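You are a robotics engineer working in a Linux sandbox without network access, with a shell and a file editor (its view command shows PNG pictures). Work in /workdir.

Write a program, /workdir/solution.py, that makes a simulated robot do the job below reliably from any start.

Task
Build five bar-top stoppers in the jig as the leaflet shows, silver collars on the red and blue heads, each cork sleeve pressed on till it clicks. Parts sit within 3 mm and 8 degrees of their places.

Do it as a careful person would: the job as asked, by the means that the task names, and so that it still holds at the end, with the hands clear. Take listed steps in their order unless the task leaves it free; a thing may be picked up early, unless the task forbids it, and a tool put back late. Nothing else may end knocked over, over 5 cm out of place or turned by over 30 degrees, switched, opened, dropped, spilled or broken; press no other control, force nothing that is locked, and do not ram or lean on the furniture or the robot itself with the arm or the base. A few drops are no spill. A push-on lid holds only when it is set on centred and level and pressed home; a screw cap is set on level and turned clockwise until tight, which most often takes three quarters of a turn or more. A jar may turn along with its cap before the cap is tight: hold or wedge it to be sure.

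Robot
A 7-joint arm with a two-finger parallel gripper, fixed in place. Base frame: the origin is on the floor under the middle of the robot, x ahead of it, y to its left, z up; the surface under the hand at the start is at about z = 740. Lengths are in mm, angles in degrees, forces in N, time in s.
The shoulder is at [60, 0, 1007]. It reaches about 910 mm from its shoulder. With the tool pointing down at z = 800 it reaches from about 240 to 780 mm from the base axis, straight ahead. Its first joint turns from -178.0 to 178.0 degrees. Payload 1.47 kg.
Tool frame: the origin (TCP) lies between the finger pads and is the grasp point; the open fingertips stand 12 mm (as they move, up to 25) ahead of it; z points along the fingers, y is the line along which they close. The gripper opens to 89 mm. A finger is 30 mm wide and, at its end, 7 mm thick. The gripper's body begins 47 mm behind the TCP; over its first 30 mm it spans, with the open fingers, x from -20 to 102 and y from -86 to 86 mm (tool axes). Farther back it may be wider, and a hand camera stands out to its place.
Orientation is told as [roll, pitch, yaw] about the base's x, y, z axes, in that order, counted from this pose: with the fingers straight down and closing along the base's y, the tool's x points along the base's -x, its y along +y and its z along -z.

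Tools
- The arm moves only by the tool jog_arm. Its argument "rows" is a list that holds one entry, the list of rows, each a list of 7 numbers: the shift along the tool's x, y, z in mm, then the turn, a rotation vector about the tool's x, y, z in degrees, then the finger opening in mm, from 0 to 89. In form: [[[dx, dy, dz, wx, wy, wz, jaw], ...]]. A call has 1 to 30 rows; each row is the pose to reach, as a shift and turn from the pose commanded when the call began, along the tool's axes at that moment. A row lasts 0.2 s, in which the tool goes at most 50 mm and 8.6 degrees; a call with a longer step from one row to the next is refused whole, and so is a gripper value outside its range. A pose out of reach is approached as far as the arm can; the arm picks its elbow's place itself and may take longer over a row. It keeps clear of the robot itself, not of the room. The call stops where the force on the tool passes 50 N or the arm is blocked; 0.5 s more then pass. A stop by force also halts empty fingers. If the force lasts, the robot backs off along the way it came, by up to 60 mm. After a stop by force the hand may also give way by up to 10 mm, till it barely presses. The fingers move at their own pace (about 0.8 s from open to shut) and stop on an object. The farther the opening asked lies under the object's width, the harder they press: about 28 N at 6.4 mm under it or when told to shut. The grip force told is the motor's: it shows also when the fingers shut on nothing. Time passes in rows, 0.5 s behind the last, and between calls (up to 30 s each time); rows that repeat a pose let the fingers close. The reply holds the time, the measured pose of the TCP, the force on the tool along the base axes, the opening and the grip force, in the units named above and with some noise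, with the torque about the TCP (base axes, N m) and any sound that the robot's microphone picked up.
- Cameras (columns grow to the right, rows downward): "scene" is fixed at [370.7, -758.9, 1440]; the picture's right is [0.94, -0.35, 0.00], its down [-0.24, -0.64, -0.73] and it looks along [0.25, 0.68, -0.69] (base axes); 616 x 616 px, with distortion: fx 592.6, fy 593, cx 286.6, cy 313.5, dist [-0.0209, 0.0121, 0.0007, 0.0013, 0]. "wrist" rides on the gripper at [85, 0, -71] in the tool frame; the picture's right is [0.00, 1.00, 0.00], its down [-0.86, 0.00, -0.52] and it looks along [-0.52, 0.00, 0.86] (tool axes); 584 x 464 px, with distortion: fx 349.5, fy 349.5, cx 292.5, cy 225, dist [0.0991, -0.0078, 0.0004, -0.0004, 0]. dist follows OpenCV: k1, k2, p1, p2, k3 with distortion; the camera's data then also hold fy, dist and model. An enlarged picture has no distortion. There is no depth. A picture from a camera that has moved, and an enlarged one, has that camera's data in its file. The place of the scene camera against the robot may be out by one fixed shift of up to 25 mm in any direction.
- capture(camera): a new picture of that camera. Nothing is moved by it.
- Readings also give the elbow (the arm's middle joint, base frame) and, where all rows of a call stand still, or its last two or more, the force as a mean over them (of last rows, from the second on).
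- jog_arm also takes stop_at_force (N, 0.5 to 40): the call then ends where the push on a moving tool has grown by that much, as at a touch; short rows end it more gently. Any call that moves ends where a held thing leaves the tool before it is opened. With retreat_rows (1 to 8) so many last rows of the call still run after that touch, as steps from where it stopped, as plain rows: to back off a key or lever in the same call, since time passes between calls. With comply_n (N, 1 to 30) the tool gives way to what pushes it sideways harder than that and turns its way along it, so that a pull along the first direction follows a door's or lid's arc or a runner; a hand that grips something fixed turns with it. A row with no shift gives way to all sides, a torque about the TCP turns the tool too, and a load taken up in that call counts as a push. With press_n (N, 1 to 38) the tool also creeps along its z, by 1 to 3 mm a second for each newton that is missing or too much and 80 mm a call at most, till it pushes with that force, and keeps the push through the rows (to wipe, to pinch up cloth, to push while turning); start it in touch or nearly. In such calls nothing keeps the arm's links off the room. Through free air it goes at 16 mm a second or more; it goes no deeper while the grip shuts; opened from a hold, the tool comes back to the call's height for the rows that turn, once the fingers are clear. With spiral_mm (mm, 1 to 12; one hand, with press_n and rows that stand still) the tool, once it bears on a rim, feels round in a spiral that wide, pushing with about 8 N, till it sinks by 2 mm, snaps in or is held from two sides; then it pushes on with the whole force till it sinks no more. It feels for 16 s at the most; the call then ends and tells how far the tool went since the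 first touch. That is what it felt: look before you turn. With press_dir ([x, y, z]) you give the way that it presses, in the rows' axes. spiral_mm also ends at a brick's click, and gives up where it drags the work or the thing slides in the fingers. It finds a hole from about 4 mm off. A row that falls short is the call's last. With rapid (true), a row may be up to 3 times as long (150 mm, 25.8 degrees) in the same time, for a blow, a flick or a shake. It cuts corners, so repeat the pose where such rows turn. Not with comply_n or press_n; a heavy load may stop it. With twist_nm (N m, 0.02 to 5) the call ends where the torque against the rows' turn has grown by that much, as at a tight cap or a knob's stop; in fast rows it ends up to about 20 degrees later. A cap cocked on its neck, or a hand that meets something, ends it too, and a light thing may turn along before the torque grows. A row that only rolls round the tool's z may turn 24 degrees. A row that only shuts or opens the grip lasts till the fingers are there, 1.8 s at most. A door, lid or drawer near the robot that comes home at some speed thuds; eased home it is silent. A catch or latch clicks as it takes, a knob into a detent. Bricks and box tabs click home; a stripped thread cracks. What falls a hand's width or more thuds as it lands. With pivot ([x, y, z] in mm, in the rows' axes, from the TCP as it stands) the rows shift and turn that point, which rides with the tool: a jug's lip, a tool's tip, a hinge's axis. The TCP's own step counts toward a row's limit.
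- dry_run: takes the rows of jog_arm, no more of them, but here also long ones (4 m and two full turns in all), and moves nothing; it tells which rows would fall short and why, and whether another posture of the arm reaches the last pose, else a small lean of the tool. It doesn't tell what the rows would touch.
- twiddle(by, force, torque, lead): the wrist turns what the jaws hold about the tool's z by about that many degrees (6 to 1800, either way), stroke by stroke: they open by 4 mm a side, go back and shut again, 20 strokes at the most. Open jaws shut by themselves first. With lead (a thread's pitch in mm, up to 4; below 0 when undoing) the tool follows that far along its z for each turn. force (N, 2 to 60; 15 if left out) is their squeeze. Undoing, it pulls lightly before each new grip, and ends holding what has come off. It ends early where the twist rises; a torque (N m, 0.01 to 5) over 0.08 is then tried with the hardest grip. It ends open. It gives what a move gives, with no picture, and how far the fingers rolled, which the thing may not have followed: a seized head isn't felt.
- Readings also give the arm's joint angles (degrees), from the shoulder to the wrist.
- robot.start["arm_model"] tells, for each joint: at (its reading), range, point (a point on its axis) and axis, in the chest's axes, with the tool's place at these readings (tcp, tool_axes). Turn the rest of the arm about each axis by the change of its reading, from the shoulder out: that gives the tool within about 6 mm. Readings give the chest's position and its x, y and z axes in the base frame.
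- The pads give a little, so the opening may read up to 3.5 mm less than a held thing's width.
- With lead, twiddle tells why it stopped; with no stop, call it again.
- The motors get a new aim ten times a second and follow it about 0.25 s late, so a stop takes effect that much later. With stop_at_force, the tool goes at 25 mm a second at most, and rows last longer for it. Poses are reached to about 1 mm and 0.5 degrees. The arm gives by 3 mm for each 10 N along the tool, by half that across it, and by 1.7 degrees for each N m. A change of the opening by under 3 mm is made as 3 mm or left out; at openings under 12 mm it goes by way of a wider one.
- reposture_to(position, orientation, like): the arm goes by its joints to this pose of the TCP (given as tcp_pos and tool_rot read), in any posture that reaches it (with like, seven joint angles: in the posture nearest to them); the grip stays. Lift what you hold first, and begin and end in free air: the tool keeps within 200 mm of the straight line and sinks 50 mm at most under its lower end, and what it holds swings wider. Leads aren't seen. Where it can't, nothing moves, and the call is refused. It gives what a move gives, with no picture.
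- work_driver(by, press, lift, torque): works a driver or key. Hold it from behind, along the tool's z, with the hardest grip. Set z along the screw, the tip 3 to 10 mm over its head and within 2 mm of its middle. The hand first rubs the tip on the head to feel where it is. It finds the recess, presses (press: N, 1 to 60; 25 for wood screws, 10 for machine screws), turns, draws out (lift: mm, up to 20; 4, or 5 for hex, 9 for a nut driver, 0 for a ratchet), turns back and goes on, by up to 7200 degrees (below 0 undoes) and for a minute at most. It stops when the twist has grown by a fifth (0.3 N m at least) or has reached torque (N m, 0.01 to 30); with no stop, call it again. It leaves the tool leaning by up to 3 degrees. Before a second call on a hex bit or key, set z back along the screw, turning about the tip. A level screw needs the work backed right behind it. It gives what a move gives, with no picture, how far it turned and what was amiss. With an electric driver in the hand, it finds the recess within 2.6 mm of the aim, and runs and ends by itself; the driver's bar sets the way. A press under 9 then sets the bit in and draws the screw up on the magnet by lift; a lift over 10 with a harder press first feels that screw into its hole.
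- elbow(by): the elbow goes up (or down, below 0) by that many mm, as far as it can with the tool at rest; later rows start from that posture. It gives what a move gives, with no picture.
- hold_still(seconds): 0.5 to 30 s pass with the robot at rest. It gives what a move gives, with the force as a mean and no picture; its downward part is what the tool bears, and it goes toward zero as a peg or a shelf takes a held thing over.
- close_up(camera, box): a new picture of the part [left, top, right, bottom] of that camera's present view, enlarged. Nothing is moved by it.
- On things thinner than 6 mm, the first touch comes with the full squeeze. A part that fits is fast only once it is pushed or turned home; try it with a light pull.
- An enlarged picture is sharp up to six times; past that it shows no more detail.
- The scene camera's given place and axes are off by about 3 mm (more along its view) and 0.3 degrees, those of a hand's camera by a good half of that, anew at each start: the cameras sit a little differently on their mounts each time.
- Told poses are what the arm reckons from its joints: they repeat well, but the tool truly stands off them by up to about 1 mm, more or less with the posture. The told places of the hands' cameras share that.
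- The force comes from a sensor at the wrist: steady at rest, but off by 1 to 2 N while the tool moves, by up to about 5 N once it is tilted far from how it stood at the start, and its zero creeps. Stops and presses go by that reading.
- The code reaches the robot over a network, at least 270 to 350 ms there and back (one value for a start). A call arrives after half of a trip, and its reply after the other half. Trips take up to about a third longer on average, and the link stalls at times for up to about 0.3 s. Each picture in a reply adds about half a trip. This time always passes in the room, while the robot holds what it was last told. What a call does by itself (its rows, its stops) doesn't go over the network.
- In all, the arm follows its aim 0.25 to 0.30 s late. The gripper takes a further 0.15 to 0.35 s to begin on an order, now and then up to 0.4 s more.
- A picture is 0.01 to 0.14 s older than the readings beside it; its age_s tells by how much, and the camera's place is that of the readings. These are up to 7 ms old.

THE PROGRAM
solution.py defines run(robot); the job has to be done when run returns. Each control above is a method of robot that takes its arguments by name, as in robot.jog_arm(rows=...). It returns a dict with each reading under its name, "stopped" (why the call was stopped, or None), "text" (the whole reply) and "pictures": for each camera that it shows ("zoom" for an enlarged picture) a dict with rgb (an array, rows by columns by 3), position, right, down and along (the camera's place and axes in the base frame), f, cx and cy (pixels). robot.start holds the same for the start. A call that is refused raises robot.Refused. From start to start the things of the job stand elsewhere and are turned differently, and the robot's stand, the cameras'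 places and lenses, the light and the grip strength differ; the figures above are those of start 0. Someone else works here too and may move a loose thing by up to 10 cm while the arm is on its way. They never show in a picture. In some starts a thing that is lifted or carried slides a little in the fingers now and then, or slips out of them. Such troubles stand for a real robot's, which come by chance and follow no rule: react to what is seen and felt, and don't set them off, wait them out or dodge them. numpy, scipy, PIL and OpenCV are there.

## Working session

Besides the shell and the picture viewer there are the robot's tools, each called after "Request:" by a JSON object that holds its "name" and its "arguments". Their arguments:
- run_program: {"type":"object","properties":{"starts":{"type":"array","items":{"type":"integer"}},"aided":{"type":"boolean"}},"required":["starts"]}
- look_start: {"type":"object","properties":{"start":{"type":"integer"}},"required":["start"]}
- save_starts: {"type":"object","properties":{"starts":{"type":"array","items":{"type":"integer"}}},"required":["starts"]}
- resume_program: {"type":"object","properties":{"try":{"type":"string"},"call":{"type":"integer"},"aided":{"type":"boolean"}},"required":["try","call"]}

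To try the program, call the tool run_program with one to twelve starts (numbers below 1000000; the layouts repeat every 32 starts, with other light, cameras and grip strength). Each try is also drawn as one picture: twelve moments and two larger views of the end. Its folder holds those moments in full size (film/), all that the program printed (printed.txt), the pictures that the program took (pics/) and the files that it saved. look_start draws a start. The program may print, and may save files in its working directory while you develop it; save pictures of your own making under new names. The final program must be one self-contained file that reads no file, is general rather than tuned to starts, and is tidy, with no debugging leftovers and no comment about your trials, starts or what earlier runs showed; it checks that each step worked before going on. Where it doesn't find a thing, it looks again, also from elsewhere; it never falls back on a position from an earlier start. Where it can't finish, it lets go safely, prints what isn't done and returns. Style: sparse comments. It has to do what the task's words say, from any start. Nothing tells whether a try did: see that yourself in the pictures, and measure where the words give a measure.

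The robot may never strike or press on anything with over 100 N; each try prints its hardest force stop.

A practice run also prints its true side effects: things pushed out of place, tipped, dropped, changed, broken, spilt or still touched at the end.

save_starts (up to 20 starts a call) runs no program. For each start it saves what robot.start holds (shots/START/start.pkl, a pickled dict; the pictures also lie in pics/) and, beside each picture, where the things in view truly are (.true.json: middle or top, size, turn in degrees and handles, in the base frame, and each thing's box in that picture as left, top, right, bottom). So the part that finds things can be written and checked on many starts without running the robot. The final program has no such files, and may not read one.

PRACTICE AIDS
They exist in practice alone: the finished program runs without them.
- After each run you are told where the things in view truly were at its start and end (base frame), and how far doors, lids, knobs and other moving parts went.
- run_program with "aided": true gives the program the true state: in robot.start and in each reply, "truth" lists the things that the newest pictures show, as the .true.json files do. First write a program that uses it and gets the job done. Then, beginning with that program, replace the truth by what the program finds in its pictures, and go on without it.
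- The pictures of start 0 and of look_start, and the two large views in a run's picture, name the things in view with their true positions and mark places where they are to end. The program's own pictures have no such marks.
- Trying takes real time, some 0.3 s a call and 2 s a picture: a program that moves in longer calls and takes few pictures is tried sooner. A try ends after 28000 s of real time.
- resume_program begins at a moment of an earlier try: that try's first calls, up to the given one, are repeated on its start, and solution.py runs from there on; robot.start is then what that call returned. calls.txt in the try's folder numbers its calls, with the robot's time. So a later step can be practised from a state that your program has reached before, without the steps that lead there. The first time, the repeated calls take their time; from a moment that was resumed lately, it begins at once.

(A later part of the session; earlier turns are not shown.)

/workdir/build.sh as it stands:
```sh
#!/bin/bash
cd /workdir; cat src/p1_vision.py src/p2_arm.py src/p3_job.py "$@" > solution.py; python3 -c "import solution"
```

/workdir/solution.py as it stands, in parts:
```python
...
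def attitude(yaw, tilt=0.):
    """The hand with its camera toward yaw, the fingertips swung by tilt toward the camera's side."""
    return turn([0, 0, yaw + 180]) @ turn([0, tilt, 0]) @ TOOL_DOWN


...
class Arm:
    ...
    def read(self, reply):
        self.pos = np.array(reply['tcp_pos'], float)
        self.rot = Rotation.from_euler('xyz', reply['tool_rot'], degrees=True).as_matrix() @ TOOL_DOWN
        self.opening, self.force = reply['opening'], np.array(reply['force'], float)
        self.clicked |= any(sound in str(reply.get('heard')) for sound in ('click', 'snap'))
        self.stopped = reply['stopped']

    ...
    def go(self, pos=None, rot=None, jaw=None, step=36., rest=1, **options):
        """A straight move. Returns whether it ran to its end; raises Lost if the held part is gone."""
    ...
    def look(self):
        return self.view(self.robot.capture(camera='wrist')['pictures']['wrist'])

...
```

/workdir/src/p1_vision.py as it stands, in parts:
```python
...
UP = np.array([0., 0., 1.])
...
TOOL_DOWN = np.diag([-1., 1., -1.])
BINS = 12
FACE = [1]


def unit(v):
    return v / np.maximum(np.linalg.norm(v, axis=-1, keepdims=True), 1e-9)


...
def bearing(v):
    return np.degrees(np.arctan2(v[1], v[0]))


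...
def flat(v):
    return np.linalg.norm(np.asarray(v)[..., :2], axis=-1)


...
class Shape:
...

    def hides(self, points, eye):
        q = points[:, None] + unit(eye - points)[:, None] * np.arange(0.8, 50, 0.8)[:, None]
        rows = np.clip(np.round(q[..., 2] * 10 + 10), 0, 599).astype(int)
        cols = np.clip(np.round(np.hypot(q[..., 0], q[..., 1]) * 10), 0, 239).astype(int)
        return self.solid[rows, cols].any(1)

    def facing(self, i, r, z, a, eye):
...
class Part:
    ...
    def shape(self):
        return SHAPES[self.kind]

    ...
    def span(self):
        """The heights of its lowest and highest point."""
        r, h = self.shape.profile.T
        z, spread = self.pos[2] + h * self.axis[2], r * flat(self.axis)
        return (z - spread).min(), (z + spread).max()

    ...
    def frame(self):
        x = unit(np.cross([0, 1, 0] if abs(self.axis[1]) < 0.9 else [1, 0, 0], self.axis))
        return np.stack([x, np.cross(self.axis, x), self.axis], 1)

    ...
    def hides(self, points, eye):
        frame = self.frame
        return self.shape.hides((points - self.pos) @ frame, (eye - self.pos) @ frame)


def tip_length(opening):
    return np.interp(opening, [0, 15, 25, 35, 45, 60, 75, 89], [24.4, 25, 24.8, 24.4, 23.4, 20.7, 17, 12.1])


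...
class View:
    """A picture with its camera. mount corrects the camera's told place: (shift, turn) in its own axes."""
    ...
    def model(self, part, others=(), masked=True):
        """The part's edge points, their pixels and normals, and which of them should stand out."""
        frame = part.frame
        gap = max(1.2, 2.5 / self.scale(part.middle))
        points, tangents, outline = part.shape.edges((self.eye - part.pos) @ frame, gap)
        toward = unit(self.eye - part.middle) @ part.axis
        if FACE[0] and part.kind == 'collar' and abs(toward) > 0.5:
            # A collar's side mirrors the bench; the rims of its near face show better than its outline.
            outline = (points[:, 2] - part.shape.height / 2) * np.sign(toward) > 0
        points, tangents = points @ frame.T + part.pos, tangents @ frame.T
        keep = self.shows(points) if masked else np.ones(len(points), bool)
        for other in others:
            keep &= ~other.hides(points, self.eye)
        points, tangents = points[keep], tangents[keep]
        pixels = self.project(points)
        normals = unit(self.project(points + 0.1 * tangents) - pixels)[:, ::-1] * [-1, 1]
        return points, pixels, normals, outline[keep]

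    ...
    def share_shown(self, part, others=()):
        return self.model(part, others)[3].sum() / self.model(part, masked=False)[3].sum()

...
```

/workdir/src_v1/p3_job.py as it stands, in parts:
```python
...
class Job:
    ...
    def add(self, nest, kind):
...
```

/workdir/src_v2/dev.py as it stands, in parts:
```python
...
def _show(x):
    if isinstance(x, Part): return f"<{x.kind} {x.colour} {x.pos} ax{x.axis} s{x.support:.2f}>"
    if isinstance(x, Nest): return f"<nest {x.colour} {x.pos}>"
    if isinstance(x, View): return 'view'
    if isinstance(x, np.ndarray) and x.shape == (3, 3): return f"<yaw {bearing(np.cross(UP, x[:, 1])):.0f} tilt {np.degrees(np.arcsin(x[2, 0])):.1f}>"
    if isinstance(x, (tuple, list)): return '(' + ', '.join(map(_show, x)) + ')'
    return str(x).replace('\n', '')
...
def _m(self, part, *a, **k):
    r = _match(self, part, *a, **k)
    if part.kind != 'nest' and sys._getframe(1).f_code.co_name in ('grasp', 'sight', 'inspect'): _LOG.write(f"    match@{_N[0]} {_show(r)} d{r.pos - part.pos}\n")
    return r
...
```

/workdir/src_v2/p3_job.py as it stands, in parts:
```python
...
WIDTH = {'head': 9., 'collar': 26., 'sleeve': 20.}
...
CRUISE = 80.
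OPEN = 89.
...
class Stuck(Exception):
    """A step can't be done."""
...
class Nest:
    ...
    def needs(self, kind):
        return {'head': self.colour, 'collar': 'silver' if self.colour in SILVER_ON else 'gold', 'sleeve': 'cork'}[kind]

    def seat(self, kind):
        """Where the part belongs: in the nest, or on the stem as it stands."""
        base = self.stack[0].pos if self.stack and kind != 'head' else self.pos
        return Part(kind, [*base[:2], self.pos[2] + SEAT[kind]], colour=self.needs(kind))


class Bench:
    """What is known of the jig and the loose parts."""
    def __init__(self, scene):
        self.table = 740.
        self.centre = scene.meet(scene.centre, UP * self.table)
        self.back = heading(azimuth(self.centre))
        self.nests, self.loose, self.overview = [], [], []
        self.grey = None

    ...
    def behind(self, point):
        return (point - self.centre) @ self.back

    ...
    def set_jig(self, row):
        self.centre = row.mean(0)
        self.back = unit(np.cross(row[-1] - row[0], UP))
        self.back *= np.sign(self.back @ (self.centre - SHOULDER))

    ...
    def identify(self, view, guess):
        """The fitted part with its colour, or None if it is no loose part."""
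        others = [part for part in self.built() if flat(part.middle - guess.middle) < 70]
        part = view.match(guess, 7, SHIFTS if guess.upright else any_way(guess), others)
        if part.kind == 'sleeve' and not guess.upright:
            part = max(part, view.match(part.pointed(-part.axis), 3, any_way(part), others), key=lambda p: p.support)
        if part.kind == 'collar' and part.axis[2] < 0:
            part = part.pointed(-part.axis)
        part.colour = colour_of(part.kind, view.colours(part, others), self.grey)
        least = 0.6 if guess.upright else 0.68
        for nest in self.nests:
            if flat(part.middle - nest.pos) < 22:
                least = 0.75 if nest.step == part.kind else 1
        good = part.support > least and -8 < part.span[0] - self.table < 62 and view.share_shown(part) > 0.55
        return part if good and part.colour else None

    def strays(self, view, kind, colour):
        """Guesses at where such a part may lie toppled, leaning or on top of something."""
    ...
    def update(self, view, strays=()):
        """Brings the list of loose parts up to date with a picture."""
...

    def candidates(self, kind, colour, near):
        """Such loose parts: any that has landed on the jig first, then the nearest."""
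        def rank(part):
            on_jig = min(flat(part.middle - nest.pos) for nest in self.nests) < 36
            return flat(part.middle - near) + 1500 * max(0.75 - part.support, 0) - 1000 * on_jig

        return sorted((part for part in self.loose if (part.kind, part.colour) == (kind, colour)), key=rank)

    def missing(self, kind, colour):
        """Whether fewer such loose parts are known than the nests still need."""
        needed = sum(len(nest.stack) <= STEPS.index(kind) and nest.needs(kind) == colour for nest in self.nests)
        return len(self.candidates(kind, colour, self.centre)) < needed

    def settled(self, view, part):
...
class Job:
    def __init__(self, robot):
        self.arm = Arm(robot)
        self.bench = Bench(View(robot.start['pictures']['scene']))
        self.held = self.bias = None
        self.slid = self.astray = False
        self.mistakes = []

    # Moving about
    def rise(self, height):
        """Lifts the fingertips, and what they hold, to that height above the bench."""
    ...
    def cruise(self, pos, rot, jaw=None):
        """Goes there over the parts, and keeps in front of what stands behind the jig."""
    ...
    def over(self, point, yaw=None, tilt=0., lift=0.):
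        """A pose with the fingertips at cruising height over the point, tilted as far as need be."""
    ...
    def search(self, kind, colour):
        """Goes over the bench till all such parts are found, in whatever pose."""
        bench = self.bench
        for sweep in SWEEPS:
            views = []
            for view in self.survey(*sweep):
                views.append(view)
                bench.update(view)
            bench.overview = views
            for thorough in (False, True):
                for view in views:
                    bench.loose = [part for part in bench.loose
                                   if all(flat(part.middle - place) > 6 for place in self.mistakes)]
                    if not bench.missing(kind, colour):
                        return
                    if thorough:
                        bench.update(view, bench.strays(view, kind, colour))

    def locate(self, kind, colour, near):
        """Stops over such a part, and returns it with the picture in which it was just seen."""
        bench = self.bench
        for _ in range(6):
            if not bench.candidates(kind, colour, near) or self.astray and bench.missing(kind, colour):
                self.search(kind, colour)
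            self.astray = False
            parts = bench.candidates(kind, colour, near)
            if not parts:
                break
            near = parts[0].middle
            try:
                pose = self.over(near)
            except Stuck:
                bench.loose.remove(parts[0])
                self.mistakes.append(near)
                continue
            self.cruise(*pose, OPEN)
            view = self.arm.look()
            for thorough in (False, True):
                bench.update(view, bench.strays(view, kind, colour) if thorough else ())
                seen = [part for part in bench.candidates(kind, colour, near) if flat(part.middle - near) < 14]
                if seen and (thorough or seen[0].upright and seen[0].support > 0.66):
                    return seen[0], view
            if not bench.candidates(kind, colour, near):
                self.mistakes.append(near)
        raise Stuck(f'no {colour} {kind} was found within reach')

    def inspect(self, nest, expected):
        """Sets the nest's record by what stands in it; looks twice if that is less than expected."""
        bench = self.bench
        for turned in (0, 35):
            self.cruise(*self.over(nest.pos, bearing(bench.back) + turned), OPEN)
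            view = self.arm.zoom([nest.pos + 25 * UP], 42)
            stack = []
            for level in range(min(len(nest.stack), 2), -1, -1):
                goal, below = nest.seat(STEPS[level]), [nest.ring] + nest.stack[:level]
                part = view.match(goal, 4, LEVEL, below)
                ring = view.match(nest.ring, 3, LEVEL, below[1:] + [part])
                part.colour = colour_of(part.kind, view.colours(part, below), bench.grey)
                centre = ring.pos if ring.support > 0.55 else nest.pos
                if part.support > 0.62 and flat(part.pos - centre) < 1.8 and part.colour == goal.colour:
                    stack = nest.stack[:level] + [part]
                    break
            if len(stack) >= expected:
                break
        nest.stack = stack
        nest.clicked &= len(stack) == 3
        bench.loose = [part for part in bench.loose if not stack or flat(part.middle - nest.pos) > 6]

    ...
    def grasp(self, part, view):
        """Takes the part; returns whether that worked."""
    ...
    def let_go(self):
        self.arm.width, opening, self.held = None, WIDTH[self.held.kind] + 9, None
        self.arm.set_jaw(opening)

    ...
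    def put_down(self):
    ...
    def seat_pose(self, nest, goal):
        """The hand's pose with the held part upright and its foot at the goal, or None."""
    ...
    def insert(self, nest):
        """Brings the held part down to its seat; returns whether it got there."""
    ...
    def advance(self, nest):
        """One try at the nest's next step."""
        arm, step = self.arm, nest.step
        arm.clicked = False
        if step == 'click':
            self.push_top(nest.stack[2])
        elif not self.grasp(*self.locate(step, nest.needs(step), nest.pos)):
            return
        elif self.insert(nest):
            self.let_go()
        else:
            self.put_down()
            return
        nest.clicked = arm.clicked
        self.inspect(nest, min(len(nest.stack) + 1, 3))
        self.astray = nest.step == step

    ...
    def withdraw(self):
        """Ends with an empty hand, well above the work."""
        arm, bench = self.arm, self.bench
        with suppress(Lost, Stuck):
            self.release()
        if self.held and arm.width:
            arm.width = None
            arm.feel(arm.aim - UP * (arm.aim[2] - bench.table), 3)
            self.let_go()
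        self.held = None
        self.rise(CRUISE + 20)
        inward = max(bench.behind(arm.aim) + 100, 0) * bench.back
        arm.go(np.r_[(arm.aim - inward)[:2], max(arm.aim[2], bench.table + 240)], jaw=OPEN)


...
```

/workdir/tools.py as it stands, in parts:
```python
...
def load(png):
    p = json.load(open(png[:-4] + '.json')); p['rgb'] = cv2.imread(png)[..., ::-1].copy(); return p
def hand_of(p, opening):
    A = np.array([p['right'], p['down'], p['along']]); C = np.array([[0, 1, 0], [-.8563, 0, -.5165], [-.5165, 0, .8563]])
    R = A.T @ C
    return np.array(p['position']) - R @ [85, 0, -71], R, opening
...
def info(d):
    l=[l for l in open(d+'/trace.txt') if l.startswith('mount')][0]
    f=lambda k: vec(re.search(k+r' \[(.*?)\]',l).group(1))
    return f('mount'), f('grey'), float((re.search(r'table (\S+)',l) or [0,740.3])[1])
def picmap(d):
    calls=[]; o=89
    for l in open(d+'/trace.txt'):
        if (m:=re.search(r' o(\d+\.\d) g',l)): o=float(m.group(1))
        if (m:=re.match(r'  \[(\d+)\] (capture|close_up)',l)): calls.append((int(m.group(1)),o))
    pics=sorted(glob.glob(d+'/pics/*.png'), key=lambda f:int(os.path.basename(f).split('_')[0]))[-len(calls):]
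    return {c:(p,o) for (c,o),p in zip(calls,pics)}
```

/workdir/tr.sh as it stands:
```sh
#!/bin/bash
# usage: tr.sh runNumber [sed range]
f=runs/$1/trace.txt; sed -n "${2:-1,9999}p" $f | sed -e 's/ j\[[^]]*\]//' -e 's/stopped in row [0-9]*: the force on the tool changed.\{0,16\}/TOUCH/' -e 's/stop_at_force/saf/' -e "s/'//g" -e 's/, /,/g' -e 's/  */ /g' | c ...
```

```bash
cd /workdir && python3 - <<'E'
s=open('src/p1_vision.py').read()
s=s.replace("BINS = 12\nFACE = [1]\n","BINS = 12\n").replace("if FACE[0] and part.kind","if part.kind")
s=s.replace('''    def hides(self, points, eye):
        q = points[:, None] + unit(eye - points)[:, None] * np.arange(0.8, 50, 0.8)[:, None]
        rows = np.clip(np.round(q[..., 2] * 10 + 10), 0, 599).astype(int)
        cols = np.clip(np.round(np.hypot(q[..., 0], q[..., 1]) * 10), 0, 239).astype(int)
        return self.solid[rows, cols].any(1)
''','''    def holds(self, points):
        rows = np.clip(np.round(points[..., 2] * 10 + 10), 0, 599).astype(int)
        cols = np.clip(np.round(flat(points) * 10), 0, 239).astype(int)
        return self.solid[rows, cols]

    def hides(self, points, eye):
        return self.holds(points[:, None] + unit(eye - points)[:, None] * np.arange(0.8, 50, 0.8)[:, None]).any(1)

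    @cached_property
    def filling(self):
        grid = np.mgrid[-22:22:2, -22:22:2, 1:46:2].reshape(3, -1).T
        return grid[self.holds(grid)]
''')
s=s.replace('''        return self.shape.hides((points - self.pos) @ frame, (eye - self.pos) @ frame)
''','''        return self.shape.hides((points - self.pos) @ frame, (eye - self.pos) @ frame)

    def overlap(self, other):
        """The share of its volume that would lie inside the other part."""
        return other.shape.holds((self.shape.filling @ self.frame.T + self.pos - other.pos) @ other.frame).mean()
''')
open('src/p1_vision.py','w').write(s)

s=open('src/p3_job.py').read()
s=s.replace('''        self.nests, self.loose, self.overview = [], [], []
''','''        self.nests, self.loose, self.overview, self.letdowns = [], [], [], []
''')
s=s.replace('''        least = 0.6 if guess.upright else 0.68
        for nest in self.nests:
            if flat(part.middle - nest.pos) < 22:
                least = 0.75 if nest.step == part.kind else 1
        good = part.support > least and -8 < part.span[0] - self.table < 62 and view.share_shown(part) > 0.55
        return part if good and part.colour else None
''','''        least = (0.6 if guess.upright else 0.68) - 0.07 * (guess in self.loose)
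        for nest in self.nests:
            if flat(part.middle - nest.pos) < 22:
                least = 0.72 if nest.step == part.kind else 1
        if (part.colour and part.support > least and -8 < part.span[0] - self.table < 62
                and view.share_shown(part, others) > 0.55 and sum(map(part.overlap, others)) < 0.12):
            return part
''')
s=s.replace('''    def candidates(self, kind, colour, near):
        """Such loose parts: any that has landed on the jig first, then the nearest."""
        def rank(part):
            on_jig = min(flat(part.middle - nest.pos) for nest in self.nests) < 36
            return flat(part.middle - near) + 1500 * max(0.75 - part.support, 0) - 1000 * on_jig
''','''    def failures(self, part):
        """How often nothing could be taken from that place."""
        return sum(flat(part.middle - place) < 10 for place in self.letdowns)

    def candidates(self, kind, colour, near):
        """Such loose parts: any that has landed on the jig first, then the nearest; doubtful ones last."""
        def rank(part):
            on_jig = min(flat(part.middle - nest.pos) for nest in self.nests) < 36
            doubt = 1500 * max(0.72 - part.support, 0) + 700 * max(self.failures(part) - 1, 0)
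            return flat(part.middle - near) + doubt - 600 * on_jig
''')
s=s.replace('''        return len(self.candidates(kind, colour, self.centre)) < needed
''','''        return sum(self.failures(part) < 2 for part in self.candidates(kind, colour, self.centre)) < needed
''')
s=s.replace('''        self.slid = self.astray = False
        self.mistakes = []
''','''        self.slid = self.astray = False
''')
s=s.replace('''                    bench.loose = [part for part in bench.loose
                                   if all(flat(part.middle - place) > 6 for place in self.mistakes)]
''','')
a=s.index("    def locate(self"); b=s.index("    def inspect(self")
s=s[:a]+'''    def locate(self, kind, colour, near):
        """Stops over such a part, and returns it with the picture in which it was just seen."""
        bench = self.bench
        for _ in range(6):
            if not bench.candidates(kind, colour, near) or self.astray and bench.missing(kind, colour):
                self.search(kind, colour)
            parts = bench.candidates(kind, colour, near)
            if not parts:
                break
            near = parts[0].middle
            with suppress(Stuck):
                self.cruise(*self.over(near), OPEN)
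                view = self.arm.look()
                bench.update(view)
                if bench.missing(kind, colour) or not parts[0].upright:
                    bench.update(view, bench.strays(view, kind, colour))
                for part in bench.candidates(kind, colour, near):
                    if flat(part.middle - near) < 14:
                        self.astray = False
                        return part, view
            bench.letdowns.append(near)
        raise Stuck(f'no {colour} {kind} was found within reach')

'''+s[b:]
s=s.replace('''        elif not self.grasp(*self.locate(step, nest.needs(step), nest.pos)):
            return
        elif self.insert(nest):
            self.let_go()
        else:
            self.put_down()
            return
''','''        else:
            part, view = self.locate(step, nest.needs(step), nest.pos)
            if not self.grasp(part, view):
                self.bench.letdowns.append(part.middle)
                self.astray = True
                return
            if not self.insert(nest):
                return self.put_down()
            self.let_go()
''')
s=s.replace('''        inward = max(bench.behind(arm.aim) + 100, 0) * bench.back
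        arm.go(np.r_[(arm.aim - inward)[:2], max(arm.aim[2], bench.table + 240)], jaw=OPEN)
''','''        with suppress(Stuck):
            self.cruise(bench.centre - 60 * bench.back + 230 * UP, attitude(bearing(bench.back), 20), OPEN)
''')
open('src/p3_job.py','w').write(s)
E
cat > src/drop.py <<'E'

_insert = Job.insert
_DROPPED = set()
def _drop_insert(self, nest):
    arm = self.arm
    if not hasattr(self, 'rng'): self.rng = np.random.default_rng(int(abs(arm.start_view.eye[0] * 1000 + arm.start_view.centre[0] * 77)) + SEED)
    key = nest.colour, self.held.kind
    if key not in _DROPPED and self.rng.random() < CHANCE[self.held.kind]:
        _DROPPED.add(key)
        u = self.rng.random()
        start = arm.aim
        tcp, rot = self.seat_pose(nest, nest.seat(self.held.kind).pos)
        jaw = WIDTH[self.held.kind] + 8
        if u < 0.3:
            self.rise(self.rng.uniform(5, 50)); arm.width = None
            arm.go(arm.aim + 45 * UP, jaw=jaw, step=15)
        else:
            self.rise(CRUISE); end = np.r_[tcp[:2], arm.aim[2]]
            way = end - arm.aim; f = self.rng.uniform(0, 1.1)
            before = max(min(f, 1) - 70 / np.linalg.norm(way), 0) if f < 1 else 1
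            self.cruise(arm.aim + before * way, rot if before > 0.5 else arm.aim_rot); arm.width = None
            arm.go(end, jaw=jaw, rest=3)
        _LOG.write(f"DROP {key} u{u:.2f} !! at {arm.pos}\n")
        raise Lost
    return _insert(self, nest)
Job.insert = _drop_insert
SEED = 0
CHANCE = {'head': 0.3, 'collar': 0.3, 'sleeve': 0.3}
E
./build.sh src/dev.py src/drop.py; cat > t_f.py <<'E'
import time
from tools import *
from solution import *
d='runs/014_start35'; mount,grey,table=info(d); M=picmap(d)
b=Bench(View(load(d+'/pics/000_scene.png'))); b.grey=grey; b.table=table
ys=[-145.75,-87.77,-29.8,28.17,86.15]; cs='green blue white red black'.split()
b.nests=[Nest(np.array([634+0.11*i,y,754.48]),c,[]) for i,(y,c) in enumerate(zip(ys,cs))]
for i,n in enumerate(b.nests):
    n.stack=[n.seat('head')]
    if i<2: n.stack.append(n.seat('collar'))
b.set_jig(np.array([n.pos for n in b.nests]))
for c in (153,156,158,164,170,178):
    f,o=M[c]; p=load(f); v=View(p,mount,hand_of(p,o)); b.loose=[]
    t=time.process_time(); g=b.strays(v,'collar','gold'); b.update(v,g); print(c,len(g),round(time.process_time()-t,1),[solution._show(x) if 0 else (x.kind,x.colour,x.pos.round(),x.axis.round(1),round(x.support,2)) for x in b.loose])
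E
python3 t_f.py
```

```text
153 30 3.2 [('collar', 'gold', array([763.,   2., 744.]), array([0., 0., 1.]), 0.78)]
156 22 3.3 [('collar', 'silver', array([533., -17., 741.]), array([0., 0., 1.]), 0.75)]
158 25 3.2 [('collar', 'silver', array([533., -17., 741.]), array([0., 0., 1.]), 0.75)]
164 23 3.2 [('collar', 'silver', array([534., -17., 741.]), array([0., 0., 1.]), 0.76)]
170 21 3.2 [('collar', 'silver', array([534., -17., 742.]), array([0., 0., 1.]), 0.76)]
178 19 2.7 [('collar', 'silver', array([534., -17., 741.]), array([0., 0., 1.]), 0.77)]
```

Request:
{"name": "run_program", "arguments": {"starts": [33,36,37,38,39,40], "aided": true}}

```text
start 33: the program ran to its end; ended at 1222 s after 540 calls; force stops 0; side effects: none; picture: runs/015_start33/film.png
truly, at the start (base frame, mm): stopper head middle [754.0, 369.0, 766.0], turned -95.0 degrees; stopper collar middle [781.0, 9.0, 744.0], turned -166.0 degrees; stopper head middle [674.0, 281.0, 766.0], turned -95.0 degrees; stopper collar middle [736.0, -206.0, 744.0], turned -124.0 degrees; stopper head middle [684.0, 405.0, 766.0], turned -95.0 degrees; stopper collar middle [734.0, -128.0, 744.0], turned -14.0 degrees; stopper head middle [749.0, 305.0, 766.0], turned -95.0 degrees; stopper collar middle [649.0, 178.0, 744.0], turned -55.0 degrees; stopper head middle [679.0, 343.0, 766.0], turned -95.0 degrees; stopper collar middle [692.0, -57.0, 744.0], turned 141.0 degrees; cork sleeve middle [550.0, -267.0, 756.0], turned -108.0 degrees; cork sleeve middle [531.0, -326.0, 756.0], turned -108.0 degrees; cork sleeve middle [512.0, -384.0, 756.0], turned -108.0 degrees; cork sleeve middle [609.0, -318.0, 756.0], turned -108.0 degrees; cork sleeve middle [590.0, -378.0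, 756.0], turned -108.0 degrees; head tray middle [715.0, 340.0, 747.0], turned -95.0 degrees
truly, at the end (base frame, mm): stopper head middle [635.0, 86.0, 776.0], turned -107.0 degrees; stopper collar middle [635.0, -146.0, 776.0], turned 20.0 degrees; stopper head middle [635.0, 28.0, 776.0], turned -118.0 degrees; stopper collar middle [635.0, -88.0, 776.0], turned -75.0 degrees; stopper head middle [635.0, -30.0, 776.0], turned -123.0 degrees; stopper collar middle [635.0, -30.0, 776.0], turned 43.0 degrees; stopper head middle [635.0, -88.0, 776.0], turned -120.0 degrees; stopper collar middle [635.0, 28.0, 776.0], turned -43.0 degrees; stopper head middle [635.0, -146.0, 776.0], turned -120.0 degrees; stopper collar middle [635.0, 86.0, 776.0], turned 160.0 degrees; cork sleeve middle [635.0, 86.0, 793.0], turned -112.0 degrees; cork sleeve middle [635.0, -30.0, 793.0], turned -141.0 degrees; cork sleeve middle [635.0, -146.0, 793.0], turned -108.0 degrees; cork sleeve middle [635.0, 28.0, 793.0], turned -109.0 degrees; cork sleeve middle [635.0, -88.0, 793.0], turned -110.0 degrees; leaflet middle [925.0, -48.0, 873.0], turned -92.0 degrees
All five stoppers are built, and each sleeve clicked.

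start 36: the program ran to its end; ended at 2211 s after 903 calls; force stops 0; side effects: none; picture: runs/015_start36/film.png
truly, at the start (base frame, mm): stopper head middle [545.0, 245.0, 766.0], turned -107.0 degrees; stopper collar middle [592.0, -347.0, 744.0], turned 121.0 degrees; stopper head middle [449.0, 175.0, 766.0], turned -107.0 degrees; stopper collar middle [765.0, 39.0, 744.0], turned 75.0 degrees; stopper head middle [484.0, 294.0, 766.0], turned -107.0 degrees; stopper collar middle [477.0, -132.0, 744.0], turned -21.0 degrees; stopper head middle [526.0, 183.0, 766.0], turned -107.0 degrees; stopper collar middle [432.0, -75.0, 744.0], turned -88.0 degrees; stopper head middle [466.0, 234.0, 766.0], turned -107.0 degrees; stopper collar middle [425.0, -304.0, 744.0], turned -83.0 degrees; cork sleeve middle [485.0, -442.0, 756.0], turned -87.0 degrees; cork sleeve middle [488.0, -504.0, 756.0], turned -87.0 degrees; cork sleeve middle [491.0, -566.0, 756.0], turned -87.0 degrees; cork sleeve middle [558.0, -469.0, 756.0], turned -87.0 degrees; cork sleeve middle [561.0, -533.0, 756.0], turned -87.0 degrees; head tray middle [501.0, 224.0, 747.0], turned -107.0 degrees
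truly, at the end (base frame, mm): stopper head middle [585.0, -14.0, 776.0], turned -120.0 degrees; stopper collar middle [585.0, -130.0, 776.0], turned 124.0 degrees; stopper head middle [585.0, -72.0, 776.0], turned -122.0 degrees; stopper collar middle [585.0, -188.0, 776.0], turned 50.0 degrees; stopper head middle [585.0, -130.0, 776.0], turned -139.0 degrees; stopper collar middle [585.0, -14.0, 776.0], turned -33.0 degrees; stopper head middle [585.0, -188.0, 776.0], turned -91.0 degrees; stopper collar middle [585.0, -72.0, 776.0], turned -42.0 degrees; stopper head middle [585.0, -246.0, 776.0], turned -138.0 degrees; stopper collar middle [585.0, -247.0, 776.0], turned -73.0 degrees; cork sleeve middle [585.0, -72.0, 793.0], turned -106.0 degrees; cork sleeve middle [585.0, -130.0, 793.0], turned -108.0 degrees; cork sleeve middle [581.0, -251.0, 806.0], turned -66.0 degrees; cork sleeve middle [585.0, -14.0, 793.0], turned -109.0 degrees; cork sleeve middle [585.0, -188.0, 793.0], turned -70.0 degrees; leaflet middle [893.0, -239.0, 873.0], turned -99.0 degrees
The sleeve of the green stopper: no cork sleeve was found within reach.
The sleeve of the green stopper: no cork sleeve was found within reach.
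The sleeve of the green stopper: no cork sleeve was found within reach.
Not done: green stopper: sleeve

start 37: the program crashed; ended at 1052 s after 465 calls; force stops 0; side effects: bartop collar green is still touched; picture: runs/015_start37/film.png
truly, at the start (base frame, mm): stopper head middle [530.0, 509.0, 766.0], turned -66.0 degrees; stopper collar middle [453.0, 185.0, 744.0], turned -167.0 degrees; stopper head middle [502.0, 394.0, 766.0], turned -66.0 degrees; stopper collar middle [773.0, -155.0, 744.0], turned 58.0 degrees; stopper head middle [452.0, 508.0, 766.0], turned -66.0 degrees; stopper collar middle [740.0, 349.0, 744.0], turned -156.0 degrees; stopper head middle [556.0, 451.0, 766.0], turned -66.0 degrees; stopper collar middle [666.0, 489.0, 744.0], turned 134.0 degrees; stopper head middle [477.0, 451.0, 766.0], turned -66.0 degrees; stopper collar middle [478.0, 79.0, 744.0], turned 110.0 degrees; cork sleeve middle [432.0, -145.0, 756.0], turned -60.0 degrees; cork sleeve middle [463.0, -198.0, 756.0], turned -60.0 degrees; cork sleeve middle [493.0, -252.0, 756.0], turned -60.0 degrees; cork sleeve middle [509.0, -135.0, 756.0], turned -60.0 degrees; cork sleeve middle [541.0, -190.0, 756.0], turned -60.0 degrees; sleeve tray middle [494.0, -180.0, 747.0], turned -60.0 degrees
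truly, at the end (base frame, mm): stopper head middle [585.0, 236.0, 776.0], turned -117.0 degrees; stopper collar middle [585.0, 236.0, 776.0], turned 125.0 degrees; stopper head middle [585.0, 178.0, 776.0], turned -104.0 degrees; stopper collar middle [585.0, 62.0, 776.0], turned 71.0 degrees; stopper head middle [585.0, 120.0, 776.0], turned -36.0 degrees; stopper collar middle [585.0, 121.0, 776.0], turned -154.0 degrees; stopper head middle [585.0, 62.0, 776.0], turned -108.0 degrees; stopper collar middle [585.0, 178.0, 776.0], turned 134.0 degrees; stopper head middle [585.0, 4.0, 776.0], turned -132.0 degrees; stopper collar middle [443.0, 123.0, 753.0], turned 108.0 degrees; cork sleeve middle [541.0, -190.0, 756.0], turned -60.0 degrees; sleeve tray middle [494.0, -180.0, 747.0], turned -60.0 degrees; head tray middle [510.0, 466.0, 747.0], turned -66.0 degrees; leaflet middle [878.0, 154.0, 873.0], turned -89.0 degrees
Traceback (most recent call last):
  File "solution.py", line 1344, in run
    _run(_Spy(robot))
    ~~~~^^^^^^^^^^^^^
  File "solution.py", line 1276, in run
    job.build()
    ~~~~~~~~~^^
  File "solution.py", line 1242, in build
    self.advance(nest)
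    ~~~~~~~~~~~~^^^^^^
  File "solution.py", line 1218, in advance
    if not self.insert(nest):
           ~~~~~~~~~~~^^^^^^
  File "solution.py", line 1356, in _drop_insert
    tcp, rot = self.seat_pose(nest, nest.seat(self.held.kind).pos)
    ^^^^^^^^
TypeError: cannot unpack non-iterable NoneType object

start 38: the program ran to its end; ended at 1102 s after 499 calls; force stops 0; side effects: none; picture: runs/015_start38/film.png
truly, at the start (base frame, mm): stopper head middle [580.0, 324.0, 766.0], turned -65.0 degrees; stopper collar middle [517.0, -127.0, 744.0], turned -7.0 degrees; stopper head middle [554.0, 208.0, 766.0], turned -65.0 degrees; stopper collar middle [712.0, -48.0, 744.0], turned -32.0 degrees; stopper head middle [502.0, 321.0, 766.0], turned -65.0 degrees; stopper collar middle [722.0, 40.0, 744.0], turned -35.0 degrees; stopper head middle [607.0, 266.0, 766.0], turned -65.0 degrees; stopper collar middle [530.0, 1.0, 744.0], turned 49.0 degrees; stopper head middle [528.0, 265.0, 766.0], turned -65.0 degrees; stopper collar middle [433.0, -178.0, 744.0], turned 116.0 degrees; cork sleeve middle [541.0, -359.0, 756.0], turned -102.0 degrees; cork sleeve middle [528.0, -419.0, 756.0], turned -102.0 degrees; cork sleeve middle [515.0, -480.0, 756.0], turned -102.0 degrees; cork sleeve middle [605.0, -403.0, 756.0], turned -102.0 degrees; cork sleeve middle [592.0, -466.0, 756.0], turned -102.0 degrees; head tray middle [561.0, 280.0, 747.0], turned -65.0 degrees
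truly, at the end (base frame, mm): stopper head middle [635.0, 36.0, 776.0], turned -93.0 degrees; stopper collar middle [635.0, -80.0, 776.0], turned 45.0 degrees; stopper head middle [635.0, -22.0, 776.0], turned -90.0 degrees; stopper collar middle [635.0, -22.0, 776.0], turned 15.0 degrees; stopper head middle [635.0, -80.0, 776.0], turned -90.0 degrees; stopper collar middle [635.0, 36.0, 776.0], turned 12.0 degrees; stopper head middle [635.0, -138.0, 776.0], turned -87.0 degrees; stopper collar middle [635.0, -138.0, 776.0], turned 86.0 degrees; stopper head middle [635.0, -196.0, 776.0], turned -90.0 degrees; stopper collar middle [635.0, -196.0, 776.0], turned 164.0 degrees; cork sleeve middle [635.0, 36.0, 793.0], turned -106.0 degrees; cork sleeve middle [635.0, -80.0, 793.0], turned -120.0 degrees; cork sleeve middle [635.0, -196.0, 793.0], turned -96.0 degrees; cork sleeve middle [635.0, -22.0, 793.0], turned -106.0 degrees; cork sleeve middle [635.0, -138.0, 793.0], turned -109.0 degrees; leaflet middle [932.0, -50.0, 873.0], turned -77.0 degrees
All five stoppers are built, and each sleeve clicked.

start 39: the program ran to its end; ended at 1203 s after 547 calls; force stops 0; side effects: none; picture: runs/015_start39/film.png
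truly, at the start (base frame, mm): stopper head middle [522.0, 296.0, 766.0], turned -85.0 degrees; stopper collar middle [680.0, 60.0, 744.0], turned 76.0 degrees; stopper head middle [458.0, 196.0, 766.0], turned -85.0 degrees; stopper collar middle [432.0, -98.0, 744.0], turned -102.0 degrees; stopper head middle [447.0, 320.0, 766.0], turned -85.0 degrees; stopper collar middle [504.0, -9.0, 744.0], turned 0.0 degrees; stopper head middle [527.0, 232.0, 766.0], turned -85.0 degrees; stopper collar middle [689.0, -130.0, 744.0], turned 72.0 degrees; stopper head middle [453.0, 258.0, 766.0], turned -85.0 degrees; stopper collar middle [473.0, -196.0, 744.0], turned 24.0 degrees; cork sleeve middle [571.0, -364.0, 756.0], turned -105.0 degrees; cork sleeve middle [556.0, -424.0, 756.0], turned -105.0 degrees; cork sleeve middle [540.0, -484.0, 756.0], turned -105.0 degrees; cork sleeve middle [633.0, -411.0, 756.0], turned -105.0 degrees; cork sleeve middle [617.0, -473.0, 756.0], turned -105.0 degrees; head tray middle [488.0, 261.0, 747.0], turned -85.0 degrees
truly, at the end (base frame, mm): stopper head middle [585.0, 36.0, 776.0], turned -115.0 degrees; stopper collar middle [586.0, 36.0, 776.0], turned -10.0 degrees; stopper head middle [585.0, -22.0, 776.0], turned -102.0 degrees; stopper collar middle [584.0, -138.0, 776.0], turned -35.0 degrees; stopper head middle [585.0, -80.0, 776.0], turned -121.0 degrees; stopper collar middle [585.0, -80.0, 776.0], turned -136.0 degrees; stopper head middle [585.0, -138.0, 776.0], turned -103.0 degrees; stopper collar middle [585.0, -22.0, 776.0], turned -16.0 degrees; stopper head middle [585.0, -196.0, 776.0], turned -110.0 degrees; stopper collar middle [585.0, -195.0, 776.0], turned 108.0 degrees; cork sleeve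 middle [585.0, -196.0, 793.0], turned -140.0 degrees; cork sleeve middle [585.0, -22.0, 793.0], turned -134.0 degrees; cork sleeve middle [585.0, 36.0, 793.0], turned -143.0 degrees; cork sleeve middle [585.0, -138.0, 793.0], turned -71.0 degrees; cork sleeve middle [585.0, -80.0, 793.0], turned -106.0 degrees; head tray middle [488.0, 261.0, 747.0], turned -85.0 degrees
All five stoppers are built, and each sleeve clicked.

start 40: the program ran to its end; ended at 1936 s after 800 calls; force stops 0; side effects: none; picture: runs/015_start40/film.png
truly, at the start (base frame, mm): stopper head middle [593.0, 297.0, 766.0], turned -123.0 degrees; stopper collar middle [782.0, -215.0, 744.0], turned 154.0 degrees; stopper head middle [481.0, 257.0, 766.0], turned -123.0 degrees; stopper collar middle [790.0, 176.0, 744.0], turned 96.0 degrees; stopper head middle [548.0, 361.0, 766.0], turned -123.0 degrees; stopper collar middle [724.0, 305.0, 744.0], turned 59.0 degrees; stopper head middle [558.0, 243.0, 766.0], turned -123.0 degrees; stopper collar middle [703.0, 93.0, 744.0], turned -124.0 degrees; stopper head middle [515.0, 309.0, 766.0], turned -123.0 degrees; stopper collar middle [494.0, -9.0, 744.0], turned 132.0 degrees; cork sleeve middle [544.0, -337.0, 756.0], turned -65.0 degrees; cork sleeve middle [571.0, -393.0, 756.0], turned -65.0 degrees; cork sleeve middle [598.0, -449.0, 756.0], turned -65.0 degrees; cork sleeve middle [622.0, -333.0, 756.0], turned -65.0 degrees; cork sleeve middle [650.0, -391.0, 756.0], turned -65.0 degrees; head tray middle [545.0, 289.0, 747.0], turned -123.0 degrees
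truly, at the end (base frame, mm): stopper head middle [635.0, 86.0, 776.0], turned -139.0 degrees; stopper collar middle [634.0, -146.0, 776.0], turned -104.0 degrees; stopper head middle [635.0, 28.0, 776.0], turned -149.0 degrees; stopper collar middle [790.0, 176.0, 744.0], turned 96.0 degrees; stopper head middle [635.0, -30.0, 776.0], turned -140.0 degrees; stopper collar middle [635.0, 86.0, 776.0], turned 94.0 degrees; stopper head middle [656.0, -64.0, 780.0], turned -144.0 degrees; stopper collar middle [635.0, 28.0, 776.0], turned -138.0 degrees; stopper head middle [635.0, -146.0, 776.0], turned -146.0 degrees; stopper collar middle [635.0, -31.0, 776.0], turned 145.0 degrees; cork sleeve middle [635.0, -30.0, 793.0], turned -63.0 degrees; cork sleeve middle [635.0, 86.0, 793.0], turned -70.0 degrees; cork sleeve middle [598.0, -449.0, 756.0], turned -65.0 degrees; cork sleeve middle [635.0, -146.0, 793.0], turned -35.0 degrees; cork sleeve middle [635.0, 28.0, 793.0], turned -37.0 degrees; leaflet middle [927.0, -73.0, 873.0], turned -92.0 degrees
The head of the blue stopper: no blue head was found within reach.
The head of the blue stopper: no blue head was found within reach.
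Not done: blue stopper: head
```

```bash
cd /workdir && python3 anom.py 015 | cut -c1-2500
```

```text
015_start33 grip 28 spirals 15 snaps 5 repos 30 | @34 DROP 'black', 'head')  at [625.5  85.4 868.4]; @55 search head, black)  None; @85 DROP 'red', 'head')  at [674.5 280.3 846.9]; @106 search head, red)  None; @205 resight collar; @205 slide collar [-2.9  0.  -2.1] -28deg; @288 DROP 'green', 'collar')  at [ 635.4 -146.1  849.6]; @309 search collar, gold)  None; @421 DROP 'blue', 'sleeve')  at [635.4 -88.9 852.3]; @442 search sleeve, cork)  None; @480 DROP 'green', 'sleeve')  at [ 511.  -385.6  850.8]; @501 search sleeve, cork)  None | All five stoppers are built, and each sleeve clicked.
015_start36 grip 22 spirals 9 snaps 4 repos 225 | @49 DROP 'red', 'head')  at [448.3 174.4 870.8]; @70 search head, red)  None; @119 DROP 'blue', 'head')  at [ 586.1 -188.7  864.9]; @140 search head, blue)  None; @190 DROP 'black', 'collar')  at [584.3 -14.9 846.7]; @211 search collar, gold)  None; @426 DROP 'green', 'sleeve')  at [ 583.3 -246.8  854. ]; @447 search sleeve, cork)  None; @460 search sleeve, cork)  None; @473 search sleeve, cork)  None; @486 search sleeve, cork)  None; @511 search sleeve, cork)  None; @524 search sleeve, cork)  None; @526 locate sleeve, cork,  Stuck('no cork sleeve was found within reach'); @549 search sleeve, cork)  None; @586 search sleeve, cork)  None; @611 search sleeve, cork)  None; @648 search sleeve, cork)  None; @682 search sleeve, cork)  None; @684 locate sleeve, cork,  Stuck('no cork sleeve was found within reach'); @719 search sleeve, cork)  None; @744 search sleeve, cork)  None; @781 search sleeve, cork)  None; @818 search sleeve, cork)  None; @852 search sleeve, cork)  None; @889 search sleeve, cork)  None; @891 locate sleeve, cork,  Stuck('no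 cork sleeve was found within reach') | The sleeve of the green stopper: no cork sleeve was found within reach.
The sleeve of the green stopper: no cork sleeve was found within reach.
The sleeve of the green stopper: no cork sleeve was foun
015_start37 grip 28 spirals 6 snaps 0 repos 42 | @71 DROP 'white', 'head')  at [585.4 120.1 865.6]; @92 search head, white)  None; @101 insert nest white  False; @109 put_down ) ->  None; @160 DROP 'green', 'head')  at [582.3   3.1 865.4]; @193 search head, green)  None; @203 insert nest green  False; @212 put_down ) ->  None; @244 DROP 'black', 'collar')  at [585.3 235.5 847.7]; @265 search collar, gold)  None; @315 heard thud; @315 DROP 'white', 'collar')  at [583.9 120.1 846.9]; @336 search collar, gold)  None; @400 search collar, gold)  None; @409 insert nest green  False; @417 put_down ) ->  None; @427 insert nest green  False; @436 put_down ) ->  None; @446 insert nest green  False; @455 put_down ) ->  None | Traceback (most recent call last):
  File "<frozen runpy>", line 203, in _run_module_as_main
  File "<frozen runpy>", line 88, in _run_code
    
015_start38 grip 28 spirals 17 snaps 5 repos 25 | @52 DROP 'red', 'head')  at [635.8 -22.1 864.7]; @73 search head, red)  None; @193 resight collar; @193 slide collar [-1.2  0.  -0.8] -10deg; @218 resight collar; @218 slide collar [-0.9 -0.  -0.5] -7deg; @236 DROP 'blue', 'collar')  at [530.2   1.1 847. ]; @261 search collar, silver)  None; @335 DROP 'red', 'sleeve')  at [635.4 -21.9 853. ]; @356 search sleeve, cork)  None; @416 DROP 'blue', 'sleeve')  at [ 636.5 -137.7  852. ]; @437 search sleeve, cork)  None | All five stoppers are built, and each sleeve clicked.
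015_start39 grip 22 spirals 11 snaps 5 repos 25 | @69 DROP 'white', 'head')  at [446.  319.9 878.2]; @90 search head, white)  None; @177 STOP the held thing left the tool ; @219 DROP 'white', 'collar')  at [503.8  -8.2 837.6]; @241 search collar, gold)  None; @273 heard thud; @273 DROP 'red', 'collar')  at [584.9 -21.2 849.4]; @294 search collar, silver)  None; @400 DROP 'white', 'sleeve')  at [ 555.8 -422.3  833.6]; @476 DROP 'black', 'sleeve')  at [582.   36.4 851.2]; @497 search sleeve, cork)  None; @532 push_top sleeve cork  None | All five stoppers are built, and each sleeve clicked.
015_start40 grip 28 spirals 11 snaps 4 repos 174 | @49 STOP the held thing left the tool ; @49 insert nest blue  Lost(); @70 search head, blue)  None; @81 DROP 'blue', 'head')  at [634.3 -65.3 860.3]; @102 search head, blue)  None; @115 search head, blue)  None; @128 search head, blue)  None; @141 search head, blue)  None; @154 search head, blue)  None; @191 search head, blue)  None; @193 locate head, blue,  Stuck('no blue head was found within reach'); @228 search head, blue)  None; @265 search head, blue)  None; @302 search head, blue)  None; @339 search head, blue)  None; @376 search head, blue)  None; @413 search head, blue)  None; @415 locate head, blue,  Stuck('no blue head was found within reach'); @429 DROP 'white', 'head')  at [633.8 -31.  865.5]; @450 search head, white)  None; @523 DROP 'green', 'collar')  at [ 635.4 -146.9  851.2]; @544 search collar, gold)  None; @576 DROP 'white', 'collar')  at [634.9 -31.1 846.7]; @597 search collar, gold)  None; @628 DROP 'red', 'collar')  at [634.3  27.5 850.1]; @649 search collar, silver)  None; @701 slide sleeve [ 0.  -0.1 -1.3] 1deg | The head of the blue stopper: no blue head was found within reach.
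The head of the blue stopper: no blue head was found within reach.
Not done: blue stopper: head
```

```bash
cd /workdir && n=$(grep -n '\[44\]' runs/015_start40/trace.txt | cut -d: -f1); ./tr.sh 015_start40 $n,$((n+12)) 220; grep -n 'found\|^locate\|^plan_grasp' runs/015_start40/trace.txt | sed -n 1,16p | cut -c1-420; echo; n=$(grep -n '\[171\]' runs/015_start39/trace.txt | cut -d: -f1); ./tr.sh 015_start39 $n,$((n+22)) 220
```

```text
 [44] t105.0 jog_ p[557.6,242.2,823.2] r[-0.1,0.0,-154.0] F[0.0,-0.3,0.0] o22.4 g0.1 
 [45] t107.8 jog_ {saf: 3.5} p[557.9,243.2,789.6] r[-0.1,0.0,-154.0] F[0.2,-0.3,-0.1] o22.4 g0.0 
 [46] t109.9 jog_ p[558.1,243.2,789.8] r[-0.1,0.0,-154.0] F[0.2,-0.3,0.0] o9.2 g27.8 
 [47] close_up true head [558.0,243.0,766.0] tilt 0
 match@47 <head blue [557.98 242.47 745.19] ax[0. 0. 1.] s0.79> d[-0.05 0.04 0. ]
fit_held (view) -> <head blue [-0.66 -0.2 45.08] ax[ 0.01 -0.01 -1. ] s0.87>
grasp (<head blue [557.53 242.36 744.06] ax[0. 0. 1.] s0.81>,view) -> True
held <head blue [-0.14 -0.33 44.77] ax[-0. -0. -1.] s0.79>
 [48] t112.7 jog_ p[557.6,243.0,866.4] r[-0.1,0.0,-154.0] F[0.0,-0.5,-0.4] o9.2 g28.2 
 [49] t115.8 jog_ p[636.2,-89.2,866.3] r[0.1,-0.1,179.9] F[-0.2,0.0,-0.2] o0.0 g22.9 stopped in row 13: the held thing left the tool 
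insert (<nest blue [634.94 -88.37 755.21]>) !! Lost()
 [50] t117.7 jog_ p[634.7,-146.1,845.9] r[-0.2,0.0,180.0] F[0.2,-0.2,-0.1] o88.8 g0.0 
 [51] close_up true head [635.0,-146.0,776.0] tilt 0
24:locate (head, green, [ 634.85 -146.31  755.22]) -> (<head green [514.2  308.05 743.66] ax[0. 0. 1.] s0.76>, view)
25:plan_grasp (<head green [514.2  308.05 743.66] ax[0. 0. 1.] s0.76>, view) -> ([514.2  308.05 788.42], <yaw 34 tilt 0.0>, 23.0)
58:locate (head, blue, [634.94 -88.37 755.21]) -> (<head blue [557.53 242.36 744.06] ax[0. 0. 1.] s0.81>, view)
59:plan_grasp (<head blue [557.53 242.36 744.06] ax[0. 0. 1.] s0.81>, view) -> ([557.53 242.36 788.82], <yaw 26 tilt 0.0>, 23.0)
113:found (<head blue [636.22 -58.5  748.87] ax[0. 0. 1.] s0.74>, <head red [480.04 257.36 741.99] ax[0. 0. 1.] s0.83>, <head white [549.02 360.43 746.94] ax[0. 0. 1.] s0.76>, <head black [592.46 297.22 742.21] ax[0. 0. 1.] s0.71>)
116:locate (head, blue, [634.94 -88.37 755.21]) -> (<head blue [633.49 -65.35 759.33] ax[0. 0. 1.] s0.75>, view)
117:plan_grasp (<head blue [633.49 -65.35 759.33] ax[0. 0. 1.] s0.75>, view) -> ([633.49 -65.35 804.09], <yaw -7 tilt 0.0>, 23.0)
171:found (<head red [478.89 257.79 740.46] ax[0. 0. 1.] s0.82>, <head white [548.53 361.23 745.9 ] ax[0. 0. 1.] s0.81>, <head black [592.09 298.18 739.68] ax[0. 0. 1.] s0.74>, <head blue [649.19 -52.78 789.37] ax[-0.1  -0.17 -0.98] s0.72>)
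186:found (<head blue [647.08 -69.28 766.17] ax[ 0.43  0.88 -0.21] s0.81>, <head blue [648.2  -72.03 788.91] ax[ 0.03  0.27 -0.96] s0.79>, <head white [548.12 360.86 747.32] ax[0. 0. 1.] s0.87>, <head red [480.76 256.59 744.91] ax[0. 0. 1.] s0.82>, <head black [593.63 294.97 738.78] ax[0. 0. 1.] s0.78>)
201:found (<head blue [646.96 -69.25 766.06] ax[ 0.41  0.89 -0.2 ] s0.80>, <head blue [648.09 -71.64 788.9 ] ax[ 0.02  0.24 -0.97] s0.75>, <head red [480.65 256.59 744.17] ax[0. 0. 1.] s0.80>, <head white [548.08 361.04 748.39] ax[0. 0. 1.] s0.80>, <head black [593.79 295.04 738.18] ax[0. 0. 1.] s0.76>)
216:found (<head blue [647.29 -69.3  766.09] ax[ 0.43  0.88 -0.19] s0.82>, <head blue [648.56 -70.97 788.63] ax[ 0.02  0.2  -0.98] s0.74>, <head white [548.18 360.92 746.79] ax[0. 0. 1.] s0.87>, <head red [480.39 255.91 743.16] ax[0. 0. 1.] s0.80>, <head black [593.66 294.66 737.69] ax[0. 0. 1.] s0.80>)
231:found (<head blue [647.21 -69.17 766.24] ax[ 0.43  0.88 -0.2 ] s0.80>, <head blue [648.48 -71.67 789.02] ax[ 0.03  0.23 -0.97] s0.77>, <head red [480.17 255.82 742.11] ax[0. 0. 1.] s0.80>, <head white [547.95 361.11 746.61] ax[0. 0. 1.] s0.79>, <head black [593.67 294.97 737.3 ] ax[0. 0. 1.] s0.77>)
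270:found (<head black [594.53 292.09 737.28] ax[0. 0. 1.] s0.81>, <head white [547.8  360.85 746.06] ax[0. 0. 1.] s0.77>, <head red [478.58 255.63 739.45] ax[0. 0. 1.] s0.84>, <head blue [651.76 -56.51 786.62] ax[-0.13 -0.34 -0.93] s0.78>)
273:locate (head, blue, [634.94 -88.37 755.21]) !! Stuck('no blue head was found within reach')
310:found (<head black [594.77 291.66 736.14] ax[0. 0. 1.] s0.78>, <head white [547.38 361.22 746.41] ax[0. 0. 1.] s0.77>, <head red [478.39 256.15 739.45] ax[0. 0. 1.] s0.83>, <head blue [653.01 -62.68 789.36] ax[-0.2   0.13 -0.97] s0.75>)
349:found (<head white [549.21 360.53 747.63] ax[0. 0. 1.] s0.87>, <head blue [651.78 -55.87 788.95] ax[-0.03 -0.1  -0.99] s0.80>, <head black [591.17 301.16 738.08] ax[0. 0. 1.] s0.77>, <head blue [651.78 -57.18 763.84] ax[-0.28 -0.95 -0.14] s0.74>, <head red [478.33 255.72 739.2 ] ax[0. 0. 1.] s0.82>)

 [171] t390.4 jog_ {saf: 4} p[689.6,-129.0,785.4] r[-0.1,-0.2,108.6] F[-0.1,-0.3,-0.1] o40.4 g0.0 
 [172] close_up true collar [689.0,-130.0,744.0] tilt 0
 match@172 <collar silver [ 688.6 -129.38 740.39] ax[0. 0. 1.] s0.93> d[-0.76 -0.38 -3.12]
 [173] t391.9 jog_ p[689.0,-129.8,785.2] r[-0.1,-0.2,108.6] F[-0.1,-0.2,0.1] o40.4 g0.0 
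 [174] t393.9 jog_ {saf: 3.5} p[688.2,-129.4,766.6] r[-0.1,-0.2,108.6] F[0.1,-0.2,0.0] o40.0 g0.1 
 [175] t396.3 jog_ p[688.3,-129.4,766.9] r[-0.1,-0.2,108.1] F[0.1,-0.2,0.1] o26.4 g22.3 
 [176] close_up true collar [689.0,-130.0,744.0] tilt 0
 match@176 <collar silver [ 688.62 -129.19 740.68] ax[0. 0. 1.] s0.94> d[-0.06 0.4 0. ]
fit_held (view) -> <collar silver [-0.61 -0.5 26.35] ax[-0. -0. -1.] s0.94>
grasp (<collar silver [ 689.37 -129. 743.51] ax[0. 0. 1.] s0.78>,view) -> True
held <collar silver [-0.54 -0.5 26.29] ax[-0. -0. -1.] s0.94>
 [177] t398.9 jog_ p[689.0,-129.1,843.2] r[-0.1,-0.2,108.1] F[-0.1,-0.2,-0.5] o17.2 g0.0 stopped in row 7: the held thing left the tool 
 [178] t400.1 jog_ p[653.7,-129.2,843.0] r[-0.2,-0.2,108.1] F[0.0,-0.3,0.0] o17.2 g0.1 
 [179] t403.5 jog_ p[585.0,-195.1,845.5] r[0.2,0.1,179.9] F[0.2,-0.2,0.1] o88.8 g0.1 
 [180] close_up true head [585.0,-196.0,776.0] tilt 0
 match@180 <sleeve cork [ 587.43 -192.5 780.67] ax[0. 0. 1.] s0.48> d[2.61 2.61 0. ]
 match@180 <collar gold [ 584.63 -194.38 772.67] ax[0. 0. 1.] s0.92> d[-0.19 0.73 0. ]
inspect (<nest green [ 584.75 -194.74 754.67]>,2) -> None
stack green 2 of 2 False
 [181] t406.0 jog_ p[584.6,-136.7,845.6] r[0.2,0.1,179.9] F[0.1,-0.6,0.0] o88.8 g0.2 
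 [182] close_up true head [585.0,-138.0,776.0] tilt 0
 match@182 <collar silver [ 589.68 -139.45 772.67] ax[0. 0. 1.] s0.47> d[ 5.13 -2.42 0. ]
 match@182 <head blue [ 584.51 -137.2 754.67] ax[0. 0. 1.] s0.87> d[-0.17 -0.42 0. ]
```

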